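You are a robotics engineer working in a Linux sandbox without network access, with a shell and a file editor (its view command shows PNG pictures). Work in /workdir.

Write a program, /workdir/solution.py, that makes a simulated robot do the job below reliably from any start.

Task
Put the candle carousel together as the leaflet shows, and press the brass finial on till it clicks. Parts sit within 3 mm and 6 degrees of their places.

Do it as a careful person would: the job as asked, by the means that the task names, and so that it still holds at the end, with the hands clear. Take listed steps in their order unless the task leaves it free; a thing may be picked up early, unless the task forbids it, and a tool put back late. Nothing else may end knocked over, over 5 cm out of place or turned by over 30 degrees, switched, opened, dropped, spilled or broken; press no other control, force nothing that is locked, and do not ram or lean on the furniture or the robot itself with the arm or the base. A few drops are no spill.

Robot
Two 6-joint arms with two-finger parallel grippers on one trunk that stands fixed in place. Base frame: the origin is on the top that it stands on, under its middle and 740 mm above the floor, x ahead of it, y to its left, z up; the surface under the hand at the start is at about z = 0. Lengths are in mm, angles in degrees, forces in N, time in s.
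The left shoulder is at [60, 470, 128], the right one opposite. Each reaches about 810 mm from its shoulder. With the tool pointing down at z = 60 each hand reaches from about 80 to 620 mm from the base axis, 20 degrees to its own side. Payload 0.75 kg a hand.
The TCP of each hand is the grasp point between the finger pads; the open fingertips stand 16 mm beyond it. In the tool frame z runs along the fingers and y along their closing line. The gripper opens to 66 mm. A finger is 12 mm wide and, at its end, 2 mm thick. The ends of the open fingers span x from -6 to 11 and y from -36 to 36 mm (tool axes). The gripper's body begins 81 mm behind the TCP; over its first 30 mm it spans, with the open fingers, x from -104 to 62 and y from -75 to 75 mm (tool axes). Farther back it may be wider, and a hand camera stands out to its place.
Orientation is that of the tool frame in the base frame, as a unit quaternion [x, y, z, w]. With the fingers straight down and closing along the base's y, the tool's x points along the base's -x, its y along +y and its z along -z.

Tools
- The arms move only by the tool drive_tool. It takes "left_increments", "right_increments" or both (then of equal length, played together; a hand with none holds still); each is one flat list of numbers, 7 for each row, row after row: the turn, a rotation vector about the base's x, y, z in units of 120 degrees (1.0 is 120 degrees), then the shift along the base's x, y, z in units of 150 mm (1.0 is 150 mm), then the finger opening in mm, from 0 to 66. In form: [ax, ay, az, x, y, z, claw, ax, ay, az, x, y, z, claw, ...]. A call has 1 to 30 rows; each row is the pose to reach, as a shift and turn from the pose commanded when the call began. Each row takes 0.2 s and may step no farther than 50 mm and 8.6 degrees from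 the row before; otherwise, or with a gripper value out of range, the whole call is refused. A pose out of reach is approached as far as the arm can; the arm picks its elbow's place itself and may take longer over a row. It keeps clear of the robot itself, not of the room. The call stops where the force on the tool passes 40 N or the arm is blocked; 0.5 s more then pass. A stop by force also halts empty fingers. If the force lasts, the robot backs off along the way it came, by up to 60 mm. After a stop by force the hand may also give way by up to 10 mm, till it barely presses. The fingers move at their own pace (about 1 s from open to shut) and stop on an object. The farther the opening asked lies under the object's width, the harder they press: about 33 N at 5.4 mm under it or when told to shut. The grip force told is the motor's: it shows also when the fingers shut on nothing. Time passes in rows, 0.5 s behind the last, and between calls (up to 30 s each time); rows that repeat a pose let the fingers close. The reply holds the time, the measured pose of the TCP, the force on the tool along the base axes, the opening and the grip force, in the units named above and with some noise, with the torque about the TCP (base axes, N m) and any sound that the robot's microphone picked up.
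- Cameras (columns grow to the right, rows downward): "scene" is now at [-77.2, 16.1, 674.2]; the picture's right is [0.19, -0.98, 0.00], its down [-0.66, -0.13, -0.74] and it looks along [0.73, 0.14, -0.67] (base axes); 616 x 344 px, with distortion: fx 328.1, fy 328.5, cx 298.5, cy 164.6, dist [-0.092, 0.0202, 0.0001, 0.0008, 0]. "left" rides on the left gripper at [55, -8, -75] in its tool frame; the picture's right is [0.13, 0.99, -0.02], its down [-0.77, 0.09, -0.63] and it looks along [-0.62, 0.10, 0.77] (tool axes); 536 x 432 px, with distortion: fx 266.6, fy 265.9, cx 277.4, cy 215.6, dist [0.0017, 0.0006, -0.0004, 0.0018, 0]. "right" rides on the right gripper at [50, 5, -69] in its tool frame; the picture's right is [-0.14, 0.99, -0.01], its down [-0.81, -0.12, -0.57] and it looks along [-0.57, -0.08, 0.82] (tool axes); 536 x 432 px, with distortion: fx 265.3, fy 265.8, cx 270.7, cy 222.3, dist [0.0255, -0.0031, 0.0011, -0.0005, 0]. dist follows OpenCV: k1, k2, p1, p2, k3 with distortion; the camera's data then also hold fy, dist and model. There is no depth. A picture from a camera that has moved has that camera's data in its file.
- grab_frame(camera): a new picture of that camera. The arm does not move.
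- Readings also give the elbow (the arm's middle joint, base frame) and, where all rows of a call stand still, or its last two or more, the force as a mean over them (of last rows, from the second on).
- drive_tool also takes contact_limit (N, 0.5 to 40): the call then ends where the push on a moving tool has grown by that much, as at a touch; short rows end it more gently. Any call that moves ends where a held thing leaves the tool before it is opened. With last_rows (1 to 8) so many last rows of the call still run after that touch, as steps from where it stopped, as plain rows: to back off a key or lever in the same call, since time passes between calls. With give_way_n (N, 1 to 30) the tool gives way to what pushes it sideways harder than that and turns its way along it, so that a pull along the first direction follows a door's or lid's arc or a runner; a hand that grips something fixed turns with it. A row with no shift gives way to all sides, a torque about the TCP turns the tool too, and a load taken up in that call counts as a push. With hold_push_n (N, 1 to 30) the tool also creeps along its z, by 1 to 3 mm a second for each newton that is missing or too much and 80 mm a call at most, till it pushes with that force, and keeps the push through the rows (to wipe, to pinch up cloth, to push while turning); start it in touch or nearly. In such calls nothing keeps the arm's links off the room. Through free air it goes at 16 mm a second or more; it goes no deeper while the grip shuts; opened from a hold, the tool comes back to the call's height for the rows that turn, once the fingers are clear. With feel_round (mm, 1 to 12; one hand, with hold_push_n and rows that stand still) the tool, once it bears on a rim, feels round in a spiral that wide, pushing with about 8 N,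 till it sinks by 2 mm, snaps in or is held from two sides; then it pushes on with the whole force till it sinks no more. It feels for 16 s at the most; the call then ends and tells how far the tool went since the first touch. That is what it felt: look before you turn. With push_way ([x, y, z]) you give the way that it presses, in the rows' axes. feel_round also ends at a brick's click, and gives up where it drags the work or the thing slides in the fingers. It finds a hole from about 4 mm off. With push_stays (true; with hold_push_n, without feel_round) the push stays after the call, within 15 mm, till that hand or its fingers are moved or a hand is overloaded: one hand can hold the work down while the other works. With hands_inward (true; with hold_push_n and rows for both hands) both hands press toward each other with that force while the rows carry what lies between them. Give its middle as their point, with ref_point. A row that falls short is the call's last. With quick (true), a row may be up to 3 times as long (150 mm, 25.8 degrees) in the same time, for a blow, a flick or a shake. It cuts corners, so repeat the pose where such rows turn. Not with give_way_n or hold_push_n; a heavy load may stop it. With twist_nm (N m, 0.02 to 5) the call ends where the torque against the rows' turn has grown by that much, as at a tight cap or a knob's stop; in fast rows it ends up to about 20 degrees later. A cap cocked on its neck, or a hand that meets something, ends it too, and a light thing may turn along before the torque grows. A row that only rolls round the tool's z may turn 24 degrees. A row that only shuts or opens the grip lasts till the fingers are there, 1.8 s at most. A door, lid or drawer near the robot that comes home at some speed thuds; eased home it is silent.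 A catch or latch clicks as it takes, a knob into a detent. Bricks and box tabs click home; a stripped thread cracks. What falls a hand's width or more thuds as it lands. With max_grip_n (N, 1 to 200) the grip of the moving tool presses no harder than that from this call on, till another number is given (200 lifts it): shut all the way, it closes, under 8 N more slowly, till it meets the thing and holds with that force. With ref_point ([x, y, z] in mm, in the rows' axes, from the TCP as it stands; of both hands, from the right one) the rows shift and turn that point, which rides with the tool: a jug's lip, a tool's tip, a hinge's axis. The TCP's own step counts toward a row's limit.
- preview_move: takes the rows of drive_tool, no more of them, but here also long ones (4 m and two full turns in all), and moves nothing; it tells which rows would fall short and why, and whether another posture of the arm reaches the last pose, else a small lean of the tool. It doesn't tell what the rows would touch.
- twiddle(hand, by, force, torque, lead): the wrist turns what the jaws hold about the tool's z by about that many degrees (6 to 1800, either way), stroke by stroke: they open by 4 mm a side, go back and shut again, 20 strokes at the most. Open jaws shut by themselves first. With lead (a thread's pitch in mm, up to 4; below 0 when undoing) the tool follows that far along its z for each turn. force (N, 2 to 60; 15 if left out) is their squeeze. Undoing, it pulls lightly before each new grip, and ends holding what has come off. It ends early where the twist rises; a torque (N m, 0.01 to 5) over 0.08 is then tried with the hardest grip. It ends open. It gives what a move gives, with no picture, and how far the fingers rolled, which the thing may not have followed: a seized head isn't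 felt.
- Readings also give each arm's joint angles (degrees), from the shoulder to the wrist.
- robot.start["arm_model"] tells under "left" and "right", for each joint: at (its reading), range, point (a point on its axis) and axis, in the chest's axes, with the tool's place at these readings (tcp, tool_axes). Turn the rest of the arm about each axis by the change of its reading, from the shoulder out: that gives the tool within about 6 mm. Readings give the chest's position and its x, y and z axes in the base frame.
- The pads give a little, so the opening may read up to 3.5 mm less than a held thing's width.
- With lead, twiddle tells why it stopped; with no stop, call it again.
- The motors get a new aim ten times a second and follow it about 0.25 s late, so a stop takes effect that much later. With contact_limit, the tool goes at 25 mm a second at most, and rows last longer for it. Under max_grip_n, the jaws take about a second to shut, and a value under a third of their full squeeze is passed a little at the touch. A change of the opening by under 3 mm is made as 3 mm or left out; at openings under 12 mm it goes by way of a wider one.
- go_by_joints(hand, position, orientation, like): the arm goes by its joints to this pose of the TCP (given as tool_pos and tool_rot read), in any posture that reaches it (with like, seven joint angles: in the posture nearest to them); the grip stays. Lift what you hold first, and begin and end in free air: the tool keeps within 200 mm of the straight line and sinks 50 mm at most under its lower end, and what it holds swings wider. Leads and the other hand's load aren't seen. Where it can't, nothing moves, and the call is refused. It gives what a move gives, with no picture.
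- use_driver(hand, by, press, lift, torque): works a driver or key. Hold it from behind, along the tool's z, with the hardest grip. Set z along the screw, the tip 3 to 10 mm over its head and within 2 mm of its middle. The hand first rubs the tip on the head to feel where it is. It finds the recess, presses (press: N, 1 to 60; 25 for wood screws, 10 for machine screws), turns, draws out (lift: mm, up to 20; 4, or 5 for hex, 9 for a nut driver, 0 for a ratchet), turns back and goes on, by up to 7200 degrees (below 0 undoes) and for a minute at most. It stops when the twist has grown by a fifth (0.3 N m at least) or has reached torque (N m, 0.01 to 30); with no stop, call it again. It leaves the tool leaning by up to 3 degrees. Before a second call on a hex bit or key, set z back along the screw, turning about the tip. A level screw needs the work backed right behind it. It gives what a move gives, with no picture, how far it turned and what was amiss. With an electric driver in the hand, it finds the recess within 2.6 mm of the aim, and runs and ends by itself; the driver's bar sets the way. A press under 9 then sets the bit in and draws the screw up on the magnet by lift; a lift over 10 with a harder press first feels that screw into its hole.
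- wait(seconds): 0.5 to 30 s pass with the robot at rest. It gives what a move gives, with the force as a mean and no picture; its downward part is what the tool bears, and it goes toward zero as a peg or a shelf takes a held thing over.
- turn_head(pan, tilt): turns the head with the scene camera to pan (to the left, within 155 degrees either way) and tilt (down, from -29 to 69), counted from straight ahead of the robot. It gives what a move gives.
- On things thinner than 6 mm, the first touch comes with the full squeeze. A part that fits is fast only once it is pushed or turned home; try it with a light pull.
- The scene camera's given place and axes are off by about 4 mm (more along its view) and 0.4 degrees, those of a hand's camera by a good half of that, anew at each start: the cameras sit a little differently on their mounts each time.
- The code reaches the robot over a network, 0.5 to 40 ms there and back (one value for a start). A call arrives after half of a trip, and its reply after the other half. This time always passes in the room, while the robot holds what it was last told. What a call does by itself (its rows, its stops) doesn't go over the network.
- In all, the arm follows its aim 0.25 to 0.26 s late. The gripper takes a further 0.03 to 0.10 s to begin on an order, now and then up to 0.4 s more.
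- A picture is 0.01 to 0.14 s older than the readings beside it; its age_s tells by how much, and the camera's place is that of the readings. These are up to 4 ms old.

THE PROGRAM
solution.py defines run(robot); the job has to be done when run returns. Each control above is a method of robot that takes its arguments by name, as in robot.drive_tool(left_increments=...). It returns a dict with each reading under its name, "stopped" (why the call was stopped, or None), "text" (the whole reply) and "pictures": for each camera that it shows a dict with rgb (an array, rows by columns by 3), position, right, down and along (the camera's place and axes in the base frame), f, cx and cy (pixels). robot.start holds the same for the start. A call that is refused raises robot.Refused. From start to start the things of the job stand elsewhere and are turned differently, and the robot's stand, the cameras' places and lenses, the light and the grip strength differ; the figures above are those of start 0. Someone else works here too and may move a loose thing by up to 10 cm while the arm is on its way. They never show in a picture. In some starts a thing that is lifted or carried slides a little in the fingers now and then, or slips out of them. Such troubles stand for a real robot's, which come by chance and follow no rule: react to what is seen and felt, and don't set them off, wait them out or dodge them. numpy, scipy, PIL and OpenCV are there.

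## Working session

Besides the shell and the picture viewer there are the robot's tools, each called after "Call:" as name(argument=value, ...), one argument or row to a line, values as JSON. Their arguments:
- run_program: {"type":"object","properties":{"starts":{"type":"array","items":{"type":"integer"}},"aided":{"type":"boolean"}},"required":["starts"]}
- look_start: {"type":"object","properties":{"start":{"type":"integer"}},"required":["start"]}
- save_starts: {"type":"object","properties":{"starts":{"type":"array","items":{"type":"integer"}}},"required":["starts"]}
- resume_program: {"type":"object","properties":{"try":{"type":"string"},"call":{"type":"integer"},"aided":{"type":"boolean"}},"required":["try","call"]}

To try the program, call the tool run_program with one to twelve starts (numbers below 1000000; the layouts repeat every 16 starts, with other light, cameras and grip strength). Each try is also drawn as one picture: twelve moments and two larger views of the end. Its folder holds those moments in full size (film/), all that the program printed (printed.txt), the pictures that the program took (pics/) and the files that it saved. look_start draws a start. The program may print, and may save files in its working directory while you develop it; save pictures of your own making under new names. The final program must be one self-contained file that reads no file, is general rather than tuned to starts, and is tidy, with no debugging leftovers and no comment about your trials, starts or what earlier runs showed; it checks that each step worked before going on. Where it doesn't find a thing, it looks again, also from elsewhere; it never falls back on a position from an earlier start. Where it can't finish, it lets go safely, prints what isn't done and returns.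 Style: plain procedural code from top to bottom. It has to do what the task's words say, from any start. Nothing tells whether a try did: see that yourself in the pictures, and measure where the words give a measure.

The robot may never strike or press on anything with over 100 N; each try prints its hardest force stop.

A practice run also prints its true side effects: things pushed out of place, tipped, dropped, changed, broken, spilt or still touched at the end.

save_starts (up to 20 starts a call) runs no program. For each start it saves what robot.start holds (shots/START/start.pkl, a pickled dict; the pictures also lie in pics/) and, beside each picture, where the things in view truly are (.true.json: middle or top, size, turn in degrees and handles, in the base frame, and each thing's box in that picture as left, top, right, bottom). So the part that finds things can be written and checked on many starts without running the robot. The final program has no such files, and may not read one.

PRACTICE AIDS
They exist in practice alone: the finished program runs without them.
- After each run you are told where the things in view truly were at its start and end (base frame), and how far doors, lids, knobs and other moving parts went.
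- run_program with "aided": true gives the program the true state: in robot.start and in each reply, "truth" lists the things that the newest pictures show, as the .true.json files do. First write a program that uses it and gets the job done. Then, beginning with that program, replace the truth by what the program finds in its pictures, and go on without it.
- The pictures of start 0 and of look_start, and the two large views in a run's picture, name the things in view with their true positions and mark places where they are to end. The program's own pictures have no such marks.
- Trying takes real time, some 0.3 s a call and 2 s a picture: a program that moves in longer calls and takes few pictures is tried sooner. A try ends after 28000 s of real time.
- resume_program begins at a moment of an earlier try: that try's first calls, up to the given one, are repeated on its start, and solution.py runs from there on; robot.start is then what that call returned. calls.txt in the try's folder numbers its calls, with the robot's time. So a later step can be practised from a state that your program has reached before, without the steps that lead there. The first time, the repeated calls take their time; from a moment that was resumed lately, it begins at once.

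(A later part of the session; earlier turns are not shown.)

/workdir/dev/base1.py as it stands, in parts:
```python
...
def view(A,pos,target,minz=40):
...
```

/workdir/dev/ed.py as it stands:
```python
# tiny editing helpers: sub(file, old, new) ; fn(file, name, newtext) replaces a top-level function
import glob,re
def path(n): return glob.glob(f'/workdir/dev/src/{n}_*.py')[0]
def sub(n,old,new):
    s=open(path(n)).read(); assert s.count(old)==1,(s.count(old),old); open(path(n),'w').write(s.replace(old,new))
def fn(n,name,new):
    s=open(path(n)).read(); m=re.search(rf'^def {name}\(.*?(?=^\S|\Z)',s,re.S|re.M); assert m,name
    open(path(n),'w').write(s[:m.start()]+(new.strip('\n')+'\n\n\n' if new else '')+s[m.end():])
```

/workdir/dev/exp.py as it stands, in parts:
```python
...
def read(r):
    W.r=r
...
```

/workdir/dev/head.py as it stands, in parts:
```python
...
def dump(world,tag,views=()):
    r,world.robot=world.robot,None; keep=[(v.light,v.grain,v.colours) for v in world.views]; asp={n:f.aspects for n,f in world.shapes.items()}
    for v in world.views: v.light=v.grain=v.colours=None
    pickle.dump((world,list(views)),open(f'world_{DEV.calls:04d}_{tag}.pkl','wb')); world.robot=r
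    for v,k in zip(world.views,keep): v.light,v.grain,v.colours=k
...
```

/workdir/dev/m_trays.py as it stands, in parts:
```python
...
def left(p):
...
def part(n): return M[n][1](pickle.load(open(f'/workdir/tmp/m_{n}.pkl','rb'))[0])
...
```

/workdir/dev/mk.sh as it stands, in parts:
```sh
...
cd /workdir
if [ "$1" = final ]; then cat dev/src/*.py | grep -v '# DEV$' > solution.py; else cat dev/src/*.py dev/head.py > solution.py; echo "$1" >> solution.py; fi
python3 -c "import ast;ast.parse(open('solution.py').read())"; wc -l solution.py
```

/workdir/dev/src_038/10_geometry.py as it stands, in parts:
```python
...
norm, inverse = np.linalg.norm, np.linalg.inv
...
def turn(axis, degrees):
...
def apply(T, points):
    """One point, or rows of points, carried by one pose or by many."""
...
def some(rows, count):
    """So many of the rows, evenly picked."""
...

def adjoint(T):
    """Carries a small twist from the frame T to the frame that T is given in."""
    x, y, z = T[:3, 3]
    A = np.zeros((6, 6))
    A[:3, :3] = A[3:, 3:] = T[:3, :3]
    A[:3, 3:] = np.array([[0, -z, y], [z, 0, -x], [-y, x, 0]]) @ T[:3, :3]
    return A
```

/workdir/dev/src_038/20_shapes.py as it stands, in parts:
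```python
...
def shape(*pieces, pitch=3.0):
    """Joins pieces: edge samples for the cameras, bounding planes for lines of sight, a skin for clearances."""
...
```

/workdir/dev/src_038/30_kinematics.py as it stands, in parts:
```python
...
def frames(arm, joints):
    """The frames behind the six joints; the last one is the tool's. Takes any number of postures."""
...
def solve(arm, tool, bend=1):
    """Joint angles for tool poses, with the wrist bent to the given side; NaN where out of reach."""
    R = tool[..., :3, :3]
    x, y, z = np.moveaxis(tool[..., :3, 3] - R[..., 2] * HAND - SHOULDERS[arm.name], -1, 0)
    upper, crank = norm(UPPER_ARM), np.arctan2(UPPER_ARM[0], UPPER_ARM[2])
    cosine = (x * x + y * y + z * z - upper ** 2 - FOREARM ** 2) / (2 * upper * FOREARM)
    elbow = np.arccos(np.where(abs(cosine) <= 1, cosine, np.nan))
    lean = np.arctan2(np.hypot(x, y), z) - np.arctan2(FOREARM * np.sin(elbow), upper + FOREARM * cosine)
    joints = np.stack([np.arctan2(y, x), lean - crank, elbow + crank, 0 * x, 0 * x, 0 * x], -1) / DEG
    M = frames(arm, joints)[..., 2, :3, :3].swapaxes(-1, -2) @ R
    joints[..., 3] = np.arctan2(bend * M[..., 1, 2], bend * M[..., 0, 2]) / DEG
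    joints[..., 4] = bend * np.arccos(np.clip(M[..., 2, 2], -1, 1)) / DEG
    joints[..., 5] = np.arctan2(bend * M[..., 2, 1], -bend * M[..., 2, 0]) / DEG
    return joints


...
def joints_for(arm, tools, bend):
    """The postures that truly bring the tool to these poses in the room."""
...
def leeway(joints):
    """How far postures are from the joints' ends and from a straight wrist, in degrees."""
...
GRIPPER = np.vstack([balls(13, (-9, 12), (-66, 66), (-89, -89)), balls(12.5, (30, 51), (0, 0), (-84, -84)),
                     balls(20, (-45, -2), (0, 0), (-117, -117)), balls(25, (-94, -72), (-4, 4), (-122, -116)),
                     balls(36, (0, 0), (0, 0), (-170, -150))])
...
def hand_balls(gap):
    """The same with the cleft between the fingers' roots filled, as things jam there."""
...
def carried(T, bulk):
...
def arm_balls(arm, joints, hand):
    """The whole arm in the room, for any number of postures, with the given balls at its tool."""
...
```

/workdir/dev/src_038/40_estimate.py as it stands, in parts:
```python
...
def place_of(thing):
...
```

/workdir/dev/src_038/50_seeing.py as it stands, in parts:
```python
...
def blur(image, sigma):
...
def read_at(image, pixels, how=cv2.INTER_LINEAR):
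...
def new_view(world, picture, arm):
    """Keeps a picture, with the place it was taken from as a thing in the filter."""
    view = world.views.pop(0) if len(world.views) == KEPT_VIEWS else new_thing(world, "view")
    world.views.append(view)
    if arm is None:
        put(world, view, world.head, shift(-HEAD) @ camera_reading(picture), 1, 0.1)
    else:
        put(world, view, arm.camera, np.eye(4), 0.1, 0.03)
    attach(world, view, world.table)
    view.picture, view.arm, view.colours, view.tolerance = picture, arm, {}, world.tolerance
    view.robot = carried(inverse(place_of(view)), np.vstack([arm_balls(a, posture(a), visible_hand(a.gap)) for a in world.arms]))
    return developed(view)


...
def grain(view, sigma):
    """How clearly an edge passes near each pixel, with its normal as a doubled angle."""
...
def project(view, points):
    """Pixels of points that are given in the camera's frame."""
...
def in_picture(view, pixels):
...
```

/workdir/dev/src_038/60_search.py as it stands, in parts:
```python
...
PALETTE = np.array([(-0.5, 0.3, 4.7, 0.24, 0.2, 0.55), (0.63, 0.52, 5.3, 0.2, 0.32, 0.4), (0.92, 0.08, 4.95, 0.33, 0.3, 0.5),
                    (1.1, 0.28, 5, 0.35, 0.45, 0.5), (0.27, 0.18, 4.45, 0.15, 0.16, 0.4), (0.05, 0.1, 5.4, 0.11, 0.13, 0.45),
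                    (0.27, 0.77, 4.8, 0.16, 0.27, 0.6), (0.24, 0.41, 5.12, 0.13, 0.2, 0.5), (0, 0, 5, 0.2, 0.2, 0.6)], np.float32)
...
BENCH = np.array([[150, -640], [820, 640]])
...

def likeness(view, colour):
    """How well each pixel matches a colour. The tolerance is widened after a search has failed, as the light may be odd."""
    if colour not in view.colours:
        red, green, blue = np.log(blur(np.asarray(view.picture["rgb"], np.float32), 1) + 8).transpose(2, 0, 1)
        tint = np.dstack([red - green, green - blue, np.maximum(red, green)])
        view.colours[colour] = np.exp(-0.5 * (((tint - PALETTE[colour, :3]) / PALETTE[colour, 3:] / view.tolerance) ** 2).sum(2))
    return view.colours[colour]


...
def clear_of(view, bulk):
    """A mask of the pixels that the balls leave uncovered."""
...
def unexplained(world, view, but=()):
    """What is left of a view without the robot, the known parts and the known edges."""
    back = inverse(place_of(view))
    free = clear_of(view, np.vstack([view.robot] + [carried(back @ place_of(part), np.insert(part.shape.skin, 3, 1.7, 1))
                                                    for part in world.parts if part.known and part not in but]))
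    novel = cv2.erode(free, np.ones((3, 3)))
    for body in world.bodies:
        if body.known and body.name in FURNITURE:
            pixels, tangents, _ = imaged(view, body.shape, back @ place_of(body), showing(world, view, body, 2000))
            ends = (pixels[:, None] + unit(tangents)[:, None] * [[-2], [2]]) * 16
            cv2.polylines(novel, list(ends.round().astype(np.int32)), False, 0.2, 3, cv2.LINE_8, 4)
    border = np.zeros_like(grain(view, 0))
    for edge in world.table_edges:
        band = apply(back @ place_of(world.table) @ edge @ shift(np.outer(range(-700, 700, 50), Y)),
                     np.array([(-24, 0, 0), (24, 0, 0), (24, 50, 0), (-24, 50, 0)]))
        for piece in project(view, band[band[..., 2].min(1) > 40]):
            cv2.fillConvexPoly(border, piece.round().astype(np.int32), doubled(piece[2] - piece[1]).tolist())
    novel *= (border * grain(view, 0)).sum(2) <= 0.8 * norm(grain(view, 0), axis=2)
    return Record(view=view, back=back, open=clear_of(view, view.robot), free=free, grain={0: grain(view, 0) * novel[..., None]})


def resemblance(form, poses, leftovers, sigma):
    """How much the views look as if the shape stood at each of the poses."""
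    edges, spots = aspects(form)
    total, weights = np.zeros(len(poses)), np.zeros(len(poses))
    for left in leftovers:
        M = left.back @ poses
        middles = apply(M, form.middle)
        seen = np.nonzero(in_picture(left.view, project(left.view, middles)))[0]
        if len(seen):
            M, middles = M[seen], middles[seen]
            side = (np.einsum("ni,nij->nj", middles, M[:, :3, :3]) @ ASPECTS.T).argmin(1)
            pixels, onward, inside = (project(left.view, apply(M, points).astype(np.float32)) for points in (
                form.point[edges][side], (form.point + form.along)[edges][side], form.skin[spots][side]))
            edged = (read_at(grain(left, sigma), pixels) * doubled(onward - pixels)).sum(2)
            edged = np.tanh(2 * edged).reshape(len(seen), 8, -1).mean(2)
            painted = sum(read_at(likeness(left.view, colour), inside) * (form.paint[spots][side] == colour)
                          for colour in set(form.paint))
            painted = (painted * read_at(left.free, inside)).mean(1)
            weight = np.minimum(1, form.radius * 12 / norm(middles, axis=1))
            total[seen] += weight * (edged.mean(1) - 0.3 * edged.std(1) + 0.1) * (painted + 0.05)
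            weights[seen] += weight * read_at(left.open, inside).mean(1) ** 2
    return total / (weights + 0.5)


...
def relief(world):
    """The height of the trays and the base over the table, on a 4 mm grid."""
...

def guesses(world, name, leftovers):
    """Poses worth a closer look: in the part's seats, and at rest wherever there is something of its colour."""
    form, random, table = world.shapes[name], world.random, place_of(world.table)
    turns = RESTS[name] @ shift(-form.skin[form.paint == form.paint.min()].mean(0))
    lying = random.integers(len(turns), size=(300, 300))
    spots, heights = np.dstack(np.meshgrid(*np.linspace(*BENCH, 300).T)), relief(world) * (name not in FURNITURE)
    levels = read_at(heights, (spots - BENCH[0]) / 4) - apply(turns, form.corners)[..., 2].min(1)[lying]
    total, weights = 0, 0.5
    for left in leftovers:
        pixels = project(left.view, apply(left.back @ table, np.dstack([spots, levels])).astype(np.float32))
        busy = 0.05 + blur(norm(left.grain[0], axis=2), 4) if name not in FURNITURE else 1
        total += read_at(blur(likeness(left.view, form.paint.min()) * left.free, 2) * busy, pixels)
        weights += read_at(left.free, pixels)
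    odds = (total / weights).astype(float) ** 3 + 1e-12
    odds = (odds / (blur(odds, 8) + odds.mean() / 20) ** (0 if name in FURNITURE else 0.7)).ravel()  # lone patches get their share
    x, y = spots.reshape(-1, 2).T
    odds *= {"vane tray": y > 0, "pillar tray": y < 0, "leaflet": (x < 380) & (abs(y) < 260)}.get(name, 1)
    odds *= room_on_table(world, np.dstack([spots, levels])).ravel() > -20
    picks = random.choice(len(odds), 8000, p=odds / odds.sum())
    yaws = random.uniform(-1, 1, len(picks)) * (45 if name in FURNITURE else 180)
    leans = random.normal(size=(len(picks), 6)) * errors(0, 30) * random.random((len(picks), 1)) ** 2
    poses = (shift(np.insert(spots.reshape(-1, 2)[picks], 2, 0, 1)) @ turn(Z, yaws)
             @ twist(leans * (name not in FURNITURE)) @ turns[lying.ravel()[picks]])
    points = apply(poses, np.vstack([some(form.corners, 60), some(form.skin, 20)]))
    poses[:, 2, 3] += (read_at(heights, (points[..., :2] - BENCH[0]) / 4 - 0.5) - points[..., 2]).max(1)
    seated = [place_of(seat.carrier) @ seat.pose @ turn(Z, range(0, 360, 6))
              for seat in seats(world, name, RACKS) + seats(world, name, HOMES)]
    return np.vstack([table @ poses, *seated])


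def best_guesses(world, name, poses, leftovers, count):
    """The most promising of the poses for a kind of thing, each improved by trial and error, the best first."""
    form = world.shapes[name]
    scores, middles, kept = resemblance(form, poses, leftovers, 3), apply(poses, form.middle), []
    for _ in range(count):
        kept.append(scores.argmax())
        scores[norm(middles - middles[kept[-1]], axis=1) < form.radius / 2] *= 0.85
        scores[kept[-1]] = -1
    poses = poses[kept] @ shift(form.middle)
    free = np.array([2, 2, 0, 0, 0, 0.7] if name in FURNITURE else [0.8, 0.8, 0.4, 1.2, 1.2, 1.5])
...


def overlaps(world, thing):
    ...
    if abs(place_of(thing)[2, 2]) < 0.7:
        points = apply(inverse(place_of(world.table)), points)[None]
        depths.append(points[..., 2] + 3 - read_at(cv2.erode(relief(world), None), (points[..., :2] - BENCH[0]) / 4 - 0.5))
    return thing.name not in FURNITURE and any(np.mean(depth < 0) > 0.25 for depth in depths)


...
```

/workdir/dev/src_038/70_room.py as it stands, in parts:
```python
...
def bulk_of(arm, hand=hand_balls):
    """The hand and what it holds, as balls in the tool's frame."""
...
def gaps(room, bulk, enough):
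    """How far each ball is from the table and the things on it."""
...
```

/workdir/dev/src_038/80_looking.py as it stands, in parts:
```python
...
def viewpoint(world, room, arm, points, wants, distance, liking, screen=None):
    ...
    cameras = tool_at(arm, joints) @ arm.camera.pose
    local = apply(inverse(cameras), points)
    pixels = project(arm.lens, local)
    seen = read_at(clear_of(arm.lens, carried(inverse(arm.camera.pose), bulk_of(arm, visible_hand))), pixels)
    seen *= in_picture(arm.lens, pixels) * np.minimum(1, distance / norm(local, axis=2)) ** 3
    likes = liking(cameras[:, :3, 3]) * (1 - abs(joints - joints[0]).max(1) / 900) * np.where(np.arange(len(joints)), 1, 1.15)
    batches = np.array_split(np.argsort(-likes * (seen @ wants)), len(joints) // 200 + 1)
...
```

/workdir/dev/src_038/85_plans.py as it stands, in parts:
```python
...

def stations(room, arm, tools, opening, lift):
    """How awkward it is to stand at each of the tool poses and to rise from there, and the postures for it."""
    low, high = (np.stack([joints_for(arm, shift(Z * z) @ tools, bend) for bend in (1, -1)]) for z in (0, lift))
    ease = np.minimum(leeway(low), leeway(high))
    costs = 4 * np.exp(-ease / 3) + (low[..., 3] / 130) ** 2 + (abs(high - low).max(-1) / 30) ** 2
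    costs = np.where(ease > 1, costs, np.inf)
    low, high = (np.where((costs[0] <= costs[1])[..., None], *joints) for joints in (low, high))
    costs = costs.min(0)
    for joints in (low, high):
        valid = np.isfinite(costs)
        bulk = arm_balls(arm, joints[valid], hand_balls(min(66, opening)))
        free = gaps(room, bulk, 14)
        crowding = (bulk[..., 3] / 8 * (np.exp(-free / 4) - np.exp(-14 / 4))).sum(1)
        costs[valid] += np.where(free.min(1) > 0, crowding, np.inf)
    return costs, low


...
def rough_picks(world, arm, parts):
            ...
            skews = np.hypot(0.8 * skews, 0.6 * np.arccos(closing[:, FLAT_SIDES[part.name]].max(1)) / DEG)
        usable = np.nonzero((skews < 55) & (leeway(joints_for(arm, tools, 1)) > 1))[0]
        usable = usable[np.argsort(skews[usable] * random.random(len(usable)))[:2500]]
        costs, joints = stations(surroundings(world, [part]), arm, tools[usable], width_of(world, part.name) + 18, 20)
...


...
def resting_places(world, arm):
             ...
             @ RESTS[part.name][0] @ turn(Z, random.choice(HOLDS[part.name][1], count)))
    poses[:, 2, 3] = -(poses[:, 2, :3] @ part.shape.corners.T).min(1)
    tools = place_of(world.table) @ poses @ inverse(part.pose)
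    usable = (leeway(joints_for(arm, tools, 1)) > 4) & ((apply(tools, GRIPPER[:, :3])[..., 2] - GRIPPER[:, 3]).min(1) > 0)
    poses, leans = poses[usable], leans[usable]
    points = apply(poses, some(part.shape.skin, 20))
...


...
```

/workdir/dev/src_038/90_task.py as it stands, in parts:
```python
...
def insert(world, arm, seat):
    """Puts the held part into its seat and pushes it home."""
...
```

Call:
run_program(
  starts=[217,218,219,222,223,224,236,237],
)

```text
start 217: the program ran to its end; ended at 1753 s after 1143 calls; force stops 0; side effects: none; picture: runs/039_start217/film.png
truly, at the start (base frame, mm): carousel base middle [391.0, 91.0, 15.0], turned 93.0 degrees; turned pillar middle [375.0, -296.0, 65.0], turned 91.0 degrees; little candle middle [438.0, -294.0, 36.0], turned 91.0 degrees; turned pillar middle [374.0, -237.0, 65.0], turned 91.0 degrees; little candle middle [437.0, -236.0, 36.0], turned 91.0 degrees; turned pillar middle [372.0, -178.0, 65.0], turned 91.0 degrees; little candle middle [436.0, -177.0, 36.0], turned 91.0 degrees; turned pillar middle [371.0, -120.0, 65.0], turned 91.0 degrees; little candle middle [435.0, -118.0, 36.0], turned 89.0 degrees; spindle turntable middle [560.0, -270.0, 75.0], turned 91.0 degrees; top cross middle [557.0, -143.0, 15.0], turned 91.0 degrees; little fir tree middle [506.0, 532.0, 27.0], turned 176.0 degrees; toadstool middle [550.0, 539.0, 19.0], turned -165.0 degrees; vane hub middle [277.0, 522.0, 1.0], turned -21.0 degrees; carousel vane middle [373.0, 260.0, 21.0], turned -177.0 degrees; carousel vane middle [370.0, 320.0, 21.0], turned -177.0 degrees
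truly, at the end (base frame, mm): carousel base middle [391.0, 42.0, 15.0], turned 28.0 degrees; turned pillar middle [411.0, 104.0, 68.0], turned -45.0 degrees; little candle middle [353.0, 117.0, 53.0], turned -64.0 degrees; turned pillar middle [329.0, 62.0, 68.0], turned 146.0 degrees; little candle middle [431.0, -32.0, 53.0], turned 159.0 degrees; turned pillar middle [372.0, -19.0, 68.0], turned 144.0 degrees; little candle middle [317.0, 3.0, 53.0], turned 88.0 degrees; turned pillar middle [454.0, 23.0, 68.0], turned -50.0 degrees; little candle middle [466.0, 81.0, 53.0], turned -39.0 degrees; spindle turntable middle [392.0, 42.0, 93.0], turned -21.0 degrees; top cross middle [391.0, 43.0, 123.0], turned 118.0 degrees; little fir tree middle [420.0, 31.0, 55.0], turned -74.0 degrees; toadstool middle [363.0, 53.0, 46.0], turned -165.0 degrees; vane hub middle [392.0, 42.0, 148.0], turned 121.0 degrees; carousel vane middle [456.0, 43.0, 157.0], turned 1.0 degrees; carousel vane middle [359.0, 98.0, 157.0], turned 121.0 degrees
The carousel is complete, with the finial pressed home.

start 218: the program ran to its end; ended at 1898 s after 1259 calls; force stops 0; side effects: none; picture: runs/039_start218/film.png
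truly, at the start (base frame, mm): carousel base middle [528.0, -101.0, 17.0], turned 82.0 degrees; turned pillar middle [423.0, -437.0, 66.0], turned 88.0 degrees; little candle middle [484.0, -439.0, 38.0], turned 88.0 degrees; turned pillar middle [425.0, -380.0, 66.0], turned 88.0 degrees; little candle middle [486.0, -382.0, 38.0], turned 88.0 degrees; turned pillar middle [427.0, -323.0, 66.0], turned 88.0 degrees; little candle middle [488.0, -325.0, 38.0], turned 88.0 degrees; turned pillar middle [429.0, -266.0, 66.0], turned 42.0 degrees; little candle middle [490.0, -269.0, 38.0], turned 29.0 degrees; spindle turntable middle [603.0, -422.0, 76.0], turned 88.0 degrees; top cross middle [607.0, -299.0, 17.0], turned 88.0 degrees; little fir tree middle [609.0, 373.0, 30.0], turned -115.0 degrees; toadstool middle [488.0, 380.0, 21.0], turned -123.0 degrees; vane hub middle [681.0, 397.0, 4.0], turned 172.0 degrees; carousel vane middle [520.0, 74.0, 8.0], turned 11.0 degrees; carousel vane middle [471.0, 179.0, 23.0], turned 179.0 degrees
truly, at the end (base frame, mm): carousel base middle [459.0, -52.0, 17.0], turned 148.0 degrees; turned pillar middle [520.0, -38.0, 69.0], turned -169.0 degrees; little candle middle [390.0, -9.0, 55.0], turned -133.0 degrees; turned pillar middle [473.0, -113.0, 69.0], turned 73.0 degrees; little candle middle [417.0, -121.0, 55.0], turned -176.0 degrees; turned pillar middle [445.0, 9.0, 69.0], turned 133.0 degrees; little candle middle [528.0, -95.0, 55.0], turned -143.0 degrees; turned pillar middle [398.0, -67.0, 69.0], turned 32.0 degrees; little candle middle [503.0, 17.0, 55.0], turned -154.0 degrees; spindle turntable middle [459.0, -52.0, 93.0], turned -75.0 degrees; top cross middle [459.0, -52.0, 122.0], turned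 148.0 degrees; little fir tree middle [452.0, -25.0, 56.0], turned -66.0 degrees; toadstool middle [467.0, -81.0, 48.0], turned 63.0 degrees; vane hub middle [459.0, -53.0, 147.0], turned -178.0 degrees; carousel vane middle [426.0, 0.0, 155.0], turned 122.0 degrees; carousel vane middle [397.0, -55.0, 155.0], turned -178.0 degrees
The carousel is complete, with the finial pressed home.

start 219: the program ran to its end; ended at 1779 s after 1132 calls; force stops 0; side effects: none; picture: runs/039_start219/film.png
truly, at the start (base frame, mm): carousel base middle [448.0, 32.0, 12.0], turned 85.0 degrees; turned pillar middle [374.0, -327.0, 62.0], turned 90.0 degrees; little candle middle [437.0, -328.0, 33.0], turned 90.0 degrees; turned pillar middle [374.0, -269.0, 62.0], turned 90.0 degrees; little candle middle [438.0, -269.0, 33.0], turned 90.0 degrees; turned pillar middle [375.0, -210.0, 62.0], turned 90.0 degrees; little candle middle [438.0, -210.0, 33.0], turned 90.0 degrees; turned pillar middle [375.0, -151.0, 62.0], turned 106.0 degrees; little candle middle [414.0, -141.0, 33.0], turned -73.0 degrees; spindle turntable middle [560.0, -307.0, 73.0], turned 90.0 degrees; top cross middle [561.0, -180.0, 12.0], turned 90.0 degrees; little fir tree middle [440.0, 389.0, 32.0], turned -162.0 degrees; toadstool middle [613.0, 504.0, 16.0], turned -111.0 degrees; vane hub middle [479.0, 497.0, -2.0], turned 94.0 degrees; carousel vane middle [478.0, 205.0, 18.0], turned -168.0 degrees; carousel vane middle [481.0, 262.0, 18.0], turned -169.0 degrees
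truly, at the end (base frame, mm): carousel base middle [422.0, 14.0, 12.0], turned 139.0 degrees; turned pillar middle [357.0, 9.0, 65.0], turned 78.0 degrees; little candle middle [358.0, 69.0, 51.0], turned 162.0 degrees; turned pillar middle [487.0, 18.0, 65.0], turned 18.0 degrees; little candle middle [367.0, -50.0, 51.0], turned 120.0 degrees; turned pillar middle [427.0, -51.0, 65.0], turned 9.0 degrees; little candle middle [478.0, 77.0, 51.0], turned -106.0 degrees; turned pillar middle [417.0, 79.0, 65.0], turned -133.0 degrees; little candle middle [486.0, -41.0, 51.0], turned 38.0 degrees; spindle turntable middle [422.0, 14.0, 90.0], turned -81.0 degrees; top cross middle [423.0, 14.0, 121.0], turned 139.0 degrees; little fir tree middle [417.0, 43.0, 52.0], turned 27.0 degrees; toadstool middle [427.0, -16.0, 44.0], turned 6.0 degrees; vane hub middle [422.0, 13.0, 146.0], turned -178.0 degrees; carousel vane middle [357.0, 11.0, 154.0], turned -178.0 degrees; carousel vane middle [487.0, 16.0, 154.0], turned 2.0 degrees
The carousel is complete, with the finial pressed home.

start 222: the program did not end by itself; ended at 160 s after 109 calls; force stops 0; side effects: none; picture: runs/039_start222/film.png
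truly, at the start (base frame, mm): carousel base middle [429.0, 7.0, 16.0], turned 95.0 degrees; turned pillar middle [422.0, -358.0, 66.0], turned 94.0 degrees; little candle middle [485.0, -354.0, 37.0], turned 94.0 degrees; turned pillar middle [418.0, -300.0, 66.0], turned 94.0 degrees; little candle middle [481.0, -296.0, 37.0], turned 94.0 degrees; turned pillar middle [414.0, -241.0, 66.0], turned 94.0 degrees; little candle middle [477.0, -237.0, 37.0], turned 94.0 degrees; turned pillar middle [410.0, -183.0, 66.0], turned -15.0 degrees; little candle middle [451.0, -183.0, 37.0], turned -152.0 degrees; spindle turntable middle [605.0, -325.0, 76.0], turned 94.0 degrees; top cross middle [597.0, -198.0, 16.0], turned 94.0 degrees; little fir tree middle [562.0, 472.0, 28.0], turned 18.0 degrees; toadstool middle [392.0, 372.0, 18.0], turned -75.0 degrees; vane hub middle [319.0, 457.0, 2.0], turned -171.0 degrees; carousel vane middle [428.0, 192.0, 22.0], turned -172.0 degrees; carousel vane middle [420.0, 252.0, 22.0], turned -172.0 degrees
truly, at the end (base frame, mm): carousel base middle [429.0, 7.0, 16.0], turned 95.0 degrees; turned pillar middle [422.0, -358.0, 66.0], turned 94.0 degrees; little candle middle [485.0, -354.0, 37.0], turned 94.0 degrees; turned pillar middle [418.0, -300.0, 66.0], turned 94.0 degrees; little candle middle [481.0, -296.0, 37.0], turned 94.0 degrees; turned pillar middle [414.0, -241.0, 66.0], turned 94.0 degrees; little candle middle [477.0, -237.0, 37.0], turned 94.0 degrees; turned pillar middle [410.0, -183.0, 66.0], turned -15.0 degrees; little candle middle [451.0, -183.0, 37.0], turned -152.0 degrees; spindle turntable middle [429.0, 7.0, 94.0], turned -141.0 degrees; top cross middle [597.0, -198.0, 16.0], turned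 94.0 degrees; little fir tree middle [562.0, 472.0, 28.0], turned 18.0 degrees; toadstool middle [392.0, 372.0, 18.0], turned -75.0 degrees; vane hub middle [319.0, 457.0, 2.0], turned -171.0 degrees; carousel vane middle [428.0, 192.0, 22.0], turned -172.0 degrees; carousel vane middle [420.0, 252.0, 22.0], turned -172.0 degrees

start 223: the program ran to its end; ended at 1769 s after 1159 calls; force stops 0; side effects: none; picture: runs/039_start223/film.png
truly, at the start (base frame, mm): carousel base middle [462.0, -2.0, 16.0], turned 106.0 degrees; turned pillar middle [346.0, -344.0, 64.0], turned 86.0 degrees; little candle middle [406.0, -349.0, 36.0], turned 86.0 degrees; turned pillar middle [350.0, -289.0, 64.0], turned 86.0 degrees; little candle middle [410.0, -293.0, 36.0], turned 86.0 degrees; turned pillar middle [354.0, -234.0, 64.0], turned 86.0 degrees; little candle middle [414.0, -238.0, 36.0], turned 86.0 degrees; turned pillar middle [358.0, -178.0, 64.0], turned -28.0 degrees; little candle middle [400.0, -185.0, 36.0], turned -45.0 degrees; spindle turntable middle [523.0, -337.0, 73.0], turned 86.0 degrees; top cross middle [532.0, -217.0, 16.0], turned 86.0 degrees; little fir tree middle [440.0, 455.0, 28.0], turned 107.0 degrees; toadstool middle [383.0, 467.0, 20.0], turned 73.0 degrees; vane hub middle [511.0, 470.0, 3.0], turned -85.0 degrees; carousel vane middle [453.0, 205.0, 22.0], turned -179.0 degrees; carousel vane middle [452.0, 262.0, 22.0], turned -179.0 degrees
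truly, at the end (base frame, mm): carousel base middle [414.0, 2.0, 16.0], turned -146.0 degrees; turned pillar middle [354.0, 13.0, 66.0], turned 158.0 degrees; little candle middle [480.0, 47.0, 53.0], turned 121.0 degrees; turned pillar middle [475.0, -9.0, 66.0], turned -24.0 degrees; little candle middle [349.0, -43.0, 52.0], turned 15.0 degrees; turned pillar middle [403.0, -58.0, 66.0], turned -52.0 degrees; little candle middle [370.0, 67.0, 53.0], turned 130.0 degrees; turned pillar middle [426.0, 63.0, 66.0], turned -154.0 degrees; spindle turntable middle [414.0, 2.0, 90.0], turned -29.0 degrees; top cross middle [414.0, 2.0, 119.0], turned -146.0 degrees; little fir tree middle [389.0, 16.0, 54.0], turned -127.0 degrees; toadstool middle [439.0, -12.0, 46.0], turned 49.0 degrees; vane hub middle [414.0, 2.0, 143.0], turned -176.0 degrees; carousel vane middle [475.0, 6.0, 151.0], turned 4.0 degrees; carousel vane middle [441.0, 57.0, 151.0], turned 64.0 degrees; carousel vane middle [387.0, -53.0, 150.0], turned -116.0 degrees
The carousel is complete, with the finial pressed home.

start 224: the program ran to its end; ended at 1875 s after 1178 calls; force stops 0; side effects: none; picture: runs/039_start224/film.png
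truly, at the start (base frame, mm): carousel base middle [446.0, 33.0, 20.0], turned 76.0 degrees; turned pillar middle [379.0, -348.0, 68.0], turned 94.0 degrees; little candle middle [439.0, -344.0, 40.0], turned 94.0 degrees; turned pillar middle [375.0, -293.0, 68.0], turned 94.0 degrees; little candle middle [435.0, -288.0, 40.0], turned 94.0 degrees; turned pillar middle [371.0, -237.0, 68.0], turned 94.0 degrees; little candle middle [431.0, -233.0, 40.0], turned 94.0 degrees; turned pillar middle [367.0, -182.0, 68.0], turned 94.0 degrees; little candle middle [427.0, -177.0, 40.0], turned -101.0 degrees; spindle turntable middle [553.0, -315.0, 77.0], turned 94.0 degrees; top cross middle [544.0, -195.0, 20.0], turned 94.0 degrees; little fir tree middle [462.0, 463.0, 32.0], turned 28.0 degrees; toadstool middle [418.0, 491.0, 24.0], turned 0.0 degrees; vane hub middle [638.0, 465.0, 7.0], turned -41.0 degrees; carousel vane middle [444.0, 209.0, 26.0], turned 177.0 degrees; carousel vane middle [447.0, 266.0, 26.0], turned 177.0 degrees
truly, at the end (base frame, mm): carousel base middle [415.0, 0.0, 20.0], turned -31.0 degrees; turned pillar middle [475.0, 14.0, 71.0], turned -106.0 degrees; little candle middle [456.0, 68.0, 57.0], turned -120.0 degrees; turned pillar middle [401.0, 59.0, 71.0], turned -130.0 degrees; little candle middle [484.0, -42.0, 57.0], turned -62.0 degrees; turned pillar middle [430.0, -60.0, 71.0], turned -44.0 degrees; little candle middle [374.0, -69.0, 57.0], turned -125.0 degrees; turned pillar middle [356.0, -16.0, 71.0], turned 111.0 degrees; little candle middle [347.0, 40.0, 57.0], turned -162.0 degrees; spindle turntable middle [415.0, 0.0, 94.0], turned -62.0 degrees; top cross middle [415.0, -1.0, 123.0], turned 59.0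 degrees; little fir tree middle [429.0, -26.0, 58.0], turned 179.0 degrees; toadstool middle [402.0, 24.0, 50.0], turned 2.0 degrees; vane hub middle [415.0, 0.0, 147.0], turned -179.0 degrees; carousel vane middle [445.0, 53.0, 155.0], turned 61.0 degrees; carousel vane middle [477.0, 1.0, 155.0], turned 1.0 degrees
Looking again, as the left arm has no free way.
The carousel is complete, with the finial pressed home.

start 236: the program ran to its end; ended at 1756 s after 1125 calls; force stops 0; side effects: none; picture: runs/039_start236/film.png
truly, at the start (base frame, mm): carousel base middle [437.0, 17.0, 14.0], turned 99.0 degrees; turned pillar middle [422.0, -344.0, 64.0], turned 91.0 degrees; little candle middle [485.0, -343.0, 35.0], turned 91.0 degrees; turned pillar middle [421.0, -286.0, 64.0], turned 91.0 degrees; little candle middle [484.0, -285.0, 35.0], turned 91.0 degrees; turned pillar middle [420.0, -228.0, 64.0], turned 91.0 degrees; little candle middle [483.0, -227.0, 35.0], turned 91.0 degrees; turned pillar middle [420.0, -169.0, 64.0], turned -151.0 degrees; little candle middle [483.0, -168.0, 35.0], turned 108.0 degrees; spindle turntable middle [606.0, -320.0, 74.0], turned 91.0 degrees; top cross middle [604.0, -194.0, 14.0], turned 91.0 degrees; little fir tree middle [412.0, 490.0, 26.0], turned 42.0 degrees; toadstool middle [337.0, 463.0, 18.0], turned 147.0 degrees; vane hub middle [501.0, 507.0, 0.0], turned -8.0 degrees; carousel vane middle [643.0, 157.0, 0.0], turned 1.0 degrees; carousel vane middle [436.0, 277.0, 20.0], turned -117.0 degrees
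truly, at the end (base frame, mm): carousel base middle [431.0, -1.0, 14.0], turned 149.0 degrees; turned pillar middle [494.0, 14.0, 67.0], turned 74.0 degrees; little candle middle [360.0, 42.0, 52.0], turned -21.0 degrees; turned pillar middle [369.0, -16.0, 67.0], turned 53.0 degrees; little candle middle [475.0, 71.0, 52.0], turned -80.0 degrees; turned pillar middle [416.0, 62.0, 67.0], turned -139.0 degrees; little candle middle [388.0, -72.0, 53.0], turned 140.0 degrees; turned pillar middle [447.0, -63.0, 67.0], turned 52.0 degrees; little candle middle [503.0, -44.0, 52.0], turned -132.0 degrees; spindle turntable middle [431.0, -1.0, 91.0], turned 90.0 degrees; top cross middle [432.0, 0.0, 122.0], turned 59.0 degrees; little fir tree middle [431.0, 29.0, 54.0], turned -144.0 degrees; toadstool middle [432.0, -31.0, 45.0], turned 81.0 degrees; vane hub middle [431.0, -1.0, 147.0], turned 1.0 degrees; carousel vane middle [367.0, -1.0, 155.0], turned -179.0 degrees; carousel vane middle [400.0, -57.0, 155.0], turned -119.0 degrees
The carousel is complete, with the finial pressed home.

start 237: the program ran to its end; ended at 2116 s after 1338 calls; force stops 0; side effects: none; picture: runs/039_start237/film.png
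truly, at the start (base frame, mm): carousel base middle [467.0, -42.0, 16.0], turned 99.0 degrees; turned pillar middle [434.0, -395.0, 64.0], turned 89.0 degrees; little candle middle [496.0, -396.0, 36.0], turned 89.0 degrees; turned pillar middle [435.0, -338.0, 64.0], turned 89.0 degrees; little candle middle [496.0, -339.0, 36.0], turned 89.0 degrees; turned pillar middle [435.0, -282.0, 64.0], turned 89.0 degrees; little candle middle [497.0, -282.0, 36.0], turned 89.0 degrees; turned pillar middle [456.0, -212.0, 63.0], turned 127.0 degrees; little candle middle [498.0, -225.0, 36.0], turned 137.0 degrees; spindle turntable middle [614.0, -376.0, 74.0], turned 89.0 degrees; top cross middle [616.0, -253.0, 16.0], turned 89.0 degrees; little fir tree middle [650.0, 412.0, 28.0], turned 77.0 degrees; toadstool middle [601.0, 455.0, 20.0], turned -70.0 degrees; vane hub middle [509.0, 448.0, 2.0], turned 25.0 degrees; carousel vane middle [456.0, 159.0, 22.0], turned -15.0 degrees; carousel vane middle [453.0, 218.0, 22.0], turned -177.0 degrees
truly, at the end (base frame, mm): carousel base middle [444.0, 3.0, 16.0], turned -165.0 degrees; turned pillar middle [475.0, 57.0, 67.0], turned -118.0 degrees; little candle middle [423.0, 82.0, 53.0], turned -150.0 degrees; turned pillar middle [498.0, -29.0, 67.0], turned 140.0 degrees; little candle middle [365.0, -17.0, 53.0], turned 98.0 degrees; turned pillar middle [390.0, 35.0, 67.0], turned -66.0 degrees; little candle middle [523.0, 24.0, 53.0], turned -82.0 degrees; turned pillar middle [412.0, -52.0, 67.0], turned -120.0 degrees; little candle middle [464.0, -76.0, 53.0], turned -131.0 degrees; spindle turntable middle [444.0, 3.0, 91.0], turned 138.0 degrees; top cross middle [444.0, 3.0, 121.0], turned -165.0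 degrees; little fir tree middle [422.0, 23.0, 54.0], turned 12.0 degrees; toadstool middle [465.0, -16.0, 46.0], turned 41.0 degrees; vane hub middle [444.0, 3.0, 145.0], turned 123.0 degrees; carousel vane middle [381.0, -1.0, 153.0], turned -177.0 degrees; carousel vane middle [506.0, 7.0, 153.0], turned 3.0 degrees
Starting over, as the base is not where it was seen.
Starting over, as the base is not where it was seen.
Looking again, as the pillar is not where it was.
Looking again, as the vane did not go into its seat.
Looking again, as there is no place for the vane.
Looking again, as the finial is not where it was.
Looking again, as the finial is not where it was put.
The carousel is complete, with the finial pressed home.
```

```bash
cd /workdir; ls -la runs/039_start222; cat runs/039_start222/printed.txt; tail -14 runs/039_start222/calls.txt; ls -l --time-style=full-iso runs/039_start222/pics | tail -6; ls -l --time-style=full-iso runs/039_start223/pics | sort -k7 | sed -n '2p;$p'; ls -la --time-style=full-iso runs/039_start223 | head
```

```text
total 1692
drwxr-xr-x   4 agent agent    4096 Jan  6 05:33 .
drwxr-xr-x 187 agent agent    4096 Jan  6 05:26 ..
-rw-r--r--   1 agent agent    2380 Jan  1  1970 calls.txt
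drwxr-xr-x   2 agent agent    4096 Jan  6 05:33 film
-rw-r--r--   1 agent agent 1590038 Jan  1  1970 film.png
drwxr-xr-x   2 agent agent    4096 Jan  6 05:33 pics
-rw-r--r--   1 agent agent       0 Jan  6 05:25 printed.txt
-rw-r--r--   1 agent agent  116937 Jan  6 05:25 solution.py
96 147.3 s grab_frame
97 149.0 s drive_tool
98 150.3 s drive_tool
99 151.6 s drive_tool
100 151.6 s grab_frame
101 151.7 s grab_frame
102 154.0 s drive_tool
103 154.0 s grab_frame
104 154.0 s grab_frame
105 156.0 s drive_tool
106 157.1 s drive_tool
107 159.5 s drive_tool
108 159.5 s grab_frame
109 159.5 s grab_frame
-rw-r--r-- 1 agent agent    275 1970-01-01 00:00:00.000000000 +0000 122_right.json
-rw-r--r-- 1 agent agent 340350 1970-01-01 00:00:00.000000000 +0000 122_right.png
-rw-r--r-- 1 agent agent    272 1970-01-01 00:00:00.000000000 +0000 127_left.json
-rw-r--r-- 1 agent agent 336081 1970-01-01 00:00:00.000000000 +0000 127_left.png
-rw-r--r-- 1 agent agent    274 1970-01-01 00:00:00.000000000 +0000 128_right.json
-rw-r--r-- 1 agent agent 348675 1970-01-01 00:00:00.000000000 +0000 128_right.png
-rw-r--r-- 1 agent agent    277 1970-01-01 00:00:00.000000000 +0000 000_left.json
-rw-r--r-- 1 agent agent 351510 1970-01-01 00:00:00.000000000 +0000 997_right.png
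total 1856
drwxr-xr-x   4 agent agent    4096 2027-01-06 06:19:31.478958165 +0000 .
drwxr-xr-x 187 agent agent    4096 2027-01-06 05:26:25.098823769 +0000 ..
-rw-r--r--   1 agent agent   27415 1970-01-01 00:00:00.000000000 +0000 calls.txt
drwxr-xr-x   2 agent agent    4096 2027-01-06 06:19:31.170958152 +0000 film
-rw-r--r--   1 agent agent 1699862 1970-01-01 00:00:00.000000000 +0000 film.png
drwxr-xr-x   2 agent agent   28672 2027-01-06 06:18:16.478572694 +0000 pics
-rw-r--r--   1 agent agent      56 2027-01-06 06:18:42.626956105 +0000 printed.txt
-rw-r--r--   1 agent agent  116937 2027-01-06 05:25:32.338292176 +0000 solution.py
```

View /workdir/runs/039_start222/film.png

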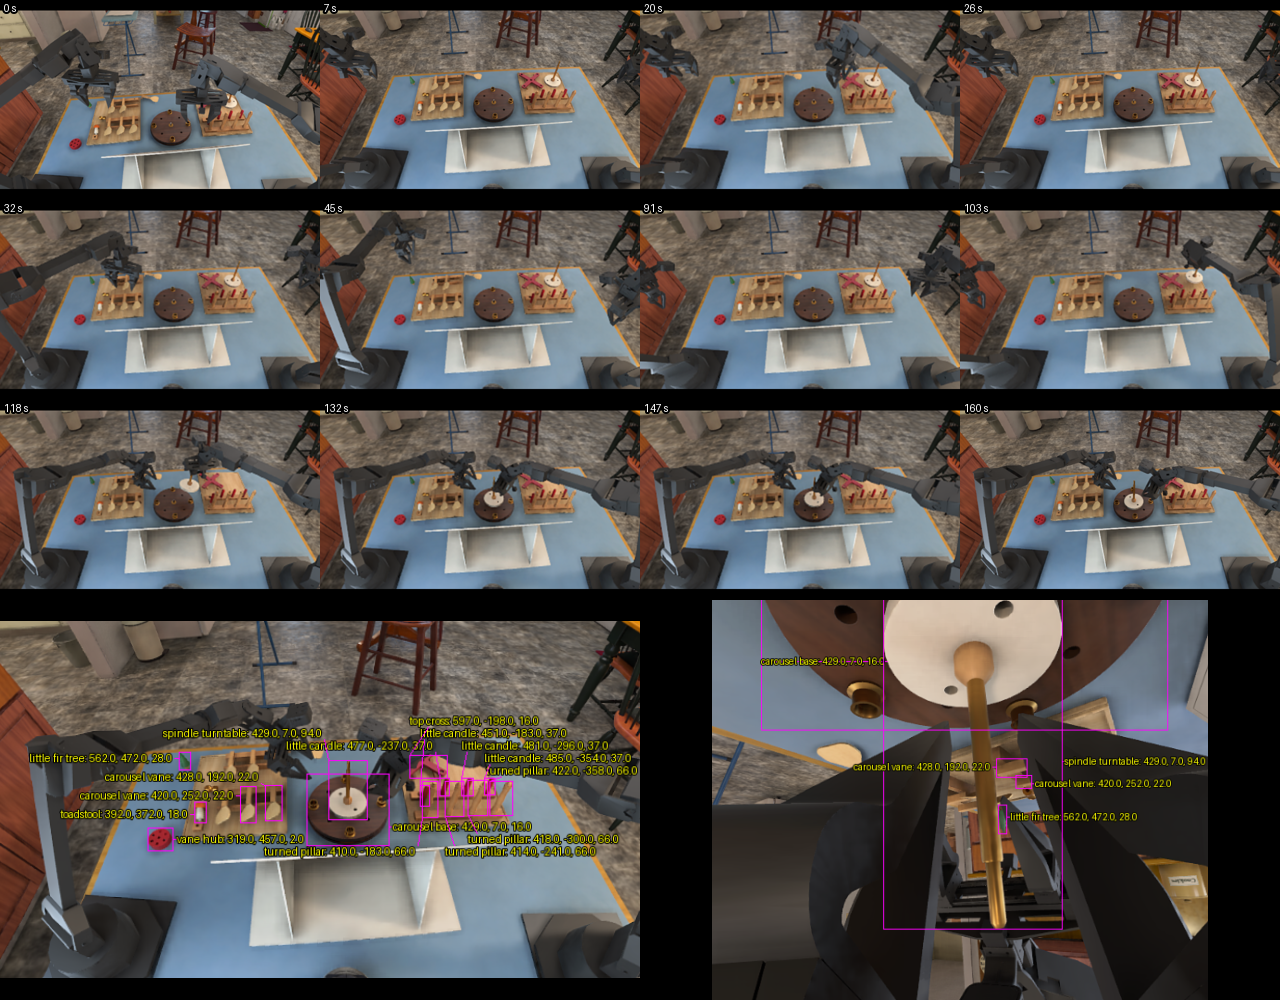

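```bash
cd /workdir && python3 - <<'E'
import sys; sys.path.insert(0,'dev')
from ed import *
sub(10,'''def adjoint(T):''','''def in_batches(function, rows, size=400):
    """The same as function(rows), in little memory."""
    return np.concatenate([function(batch) for batch in np.array_split(rows, len(rows) // size + 1)])


def adjoint(T):''')
sub(30,'''    M = frames(arm, joints)[..., 2, :3, :3].swapaxes(-1, -2) @ R
''','''    M = (turn(Y, -joints[..., 1] - joints[..., 2]) @ turn(Z, -joints[..., 0]))[..., :3, :3] @ R
''')
# colours are kept with the leftovers only
sub(50,'view.picture, view.arm, view.colours, view.tolerance = picture, arm, {}, world.tolerance','view.picture, view.arm = picture, arm')
fn(60,'likeness','''
def likeness(left, colour):
    """How well each pixel matches a colour. The tolerance is widened after a search has failed, as the light may be odd."""
    if colour not in left.colours:
        red, green, blue = np.log(blur(np.asarray(left.view.picture["rgb"], np.float32), 1) + 8).transpose(2, 0, 1)
        tints = zip((red - green, green - blue, np.maximum(red, green)), PALETTE[colour, :3], PALETTE[colour, 3:])
        left.colours[colour] = np.exp(-0.5 * sum(((tint - usual) / spread / left.tolerance) ** 2 for tint, usual, spread in tints))
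    return left.colours[colour]
''')
sub(60,'''    return Record(view=view, back=back, open=clear_of(view, view.robot), free=free, grain={0: grain(view, 0) * novel[..., None]})
''','''    return Record(view=view, back=back, open=clear_of(view, view.robot), free=free, grain={0: grain(view, 0) * novel[..., None]},
                  colours={}, tolerance=world.tolerance)
''')
sub(60,'read_at(likeness(left.view, colour), inside)','read_at(likeness(left, colour), inside)')
sub(60,'likeness(left.view, form.paint.min())','likeness(left, form.paint.min())')
sub(60,'''    points = apply(poses, np.vstack([some(form.corners, 60), some(form.skin, 20)]))
    poses[:, 2, 3] += (read_at(heights, (points[..., :2] - BENCH[0]) / 4 - 0.5) - points[..., 2]).max(1)
''','''    feet = np.vstack([some(form.corners, 60), some(form.skin, 20)])
    poses[:, 2, 3] -= in_batches(lambda batch: over_relief(heights, apply(batch, feet)).min(1), poses)
''')
sub(60,'''def guesses(world''','''def over_relief(heights, points):
    return points[..., 2] - read_at(heights, (points[..., :2] - BENCH[0]) / 4 - 0.5)


def guesses(world''')
sub(60,'''        points = apply(inverse(place_of(world.table)), points)[None]
        depths.append(points[..., 2] + 3 - read_at(cv2.erode(relief(world), None), (points[..., :2] - BENCH[0]) / 4 - 0.5))
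''','''        depths.append(3 + over_relief(cv2.erode(relief(world), None), apply(inverse(place_of(world.table)), points)[None]))
''')
sub(60,'''    form = world.shapes[name]
    scores, middles, kept = resemblance(form, poses, leftovers, 3), apply(poses, form.middle), []
''','''    form, kept = world.shapes[name], []
    scores, middles = in_batches(lambda batch: resemblance(form, batch, leftovers, 3), poses, 1500), apply(poses, form.middle)
''')
sub(80,'''    local = apply(inverse(cameras), points)
    pixels = project(arm.lens, local)
    seen = read_at(clear_of(arm.lens, carried(inverse(arm.camera.pose), bulk_of(arm, visible_hand))), pixels)
    seen *= in_picture(arm.lens, pixels) * np.minimum(1, distance / norm(local, axis=2)) ** 3
''','''    window = clear_of(arm.lens, carried(inverse(arm.camera.pose), bulk_of(arm, visible_hand)))

    def sight_from(places):
        local = apply(inverse(places), points)
        pixels = project(arm.lens, local)
        return read_at(window, pixels) * np.float32(in_picture(arm.lens, pixels) * np.minimum(1, distance / norm(local, axis=2)) ** 3)

    seen = in_batches(sight_from, cameras, 150)
''')
sub(85,'''    for joints in (low, high):
        valid = np.isfinite(costs)
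        bulk = arm_balls(arm, joints[valid], hand_balls(min(66, opening)))
        free = gaps(room, bulk, 14)
        crowding = (bulk[..., 3] / 8 * (np.exp(-free / 4) - np.exp(-14 / 4))).sum(1)
        costs[valid] += np.where(free.min(1) > 0, crowding, np.inf)
''','''    for joints in (low, high):
        valid = np.isfinite(costs)
        costs[valid] += in_batches(crowding, joints[valid])
''')
sub(85,'''and the postures for it."""
''','''and the postures for it."""
    def crowding(postures):
        bulk = arm_balls(arm, postures, hand_balls(min(66, opening)))
        free = gaps(room, bulk, 14)
        return np.where(free.min(1) > 0, (bulk[..., 3] / 8 * (np.exp(-free / 4) - np.exp(-14 / 4))).sum(1), np.inf)

''')
sub(85,'''        usable = np.nonzero((skews < 55) & (leeway(joints_for(arm, tools, 1)) > 1))[0]
''','''        usable = np.nonzero((skews < 55) & (ease_at(arm, tools) > 1))[0]
''')
sub(85,'''    poses[:, 2, 3] = -(poses[:, 2, :3] @ part.shape.corners.T).min(1)
''','''    poses[:, 2, 3] -= lowest(poses, np.insert(part.shape.corners, 3, 0, 1))
''')
sub(85,'''    usable = (leeway(joints_for(arm, tools, 1)) > 4) & ((apply(tools, GRIPPER[:, :3])[..., 2] - GRIPPER[:, 3]).min(1) > 0)
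''','''    usable = (ease_at(arm, tools) > 4) & (lowest(tools, GRIPPER) > 0)
''')
sub(85,'''def stations(room''','''def ease_at(arm, tools):
    return in_batches(lambda batch: leeway(joints_for(arm, batch, 1)), tools, 4000)


def lowest(poses, bulk):
    """How low some balls reach at each of the poses."""
    return in_batches(lambda batch: batch[:, 2, 3] + (batch[:, 2, :3] @ bulk[:, :3].T - bulk[:, 3]).min(1), poses)


def stations(room''')
for f in ('dev/head.py','dev/replay.py'):
    s=open(f).read().replace('v.light,v.grain,v.colours','v.light,v.grain').replace('v.light=v.grain=v.colours=None','v.light=v.grain=None'); open(f,'w').write(s)
E
cat tmp/m1.txt; cat dev/src/*.py dev/head.py > tmp/cand.py; SRC=/workdir/tmp/cand.py MEM=1 timeout 570 python3 dev/replay.py 038_start221 330
```

```text
start rss 89
Looking again, as the pillar is not where it was.
done 330
('other', (457, 0, 109))
('route', (457, 457, 94))
('route+', (6, 157, 13))
('find', (457, 438, 55))
('find+', (103, 271, 55))
('find_table_edges', (152, 136, 7))
('find_table_edges+', (16, 136, 7))
('viewpoint', (457, 418, 67))
('viewpoint+', (39, 418, 67))
('grips', (457, 457, 93))
('grips+', (0, 457, 93))
('stations', (457, 457, 93))
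('stations+', (0, 457, 93))
('track_load', (457, 457, 88))
('track_load+', (0, 457, 88))
end rss
387
```

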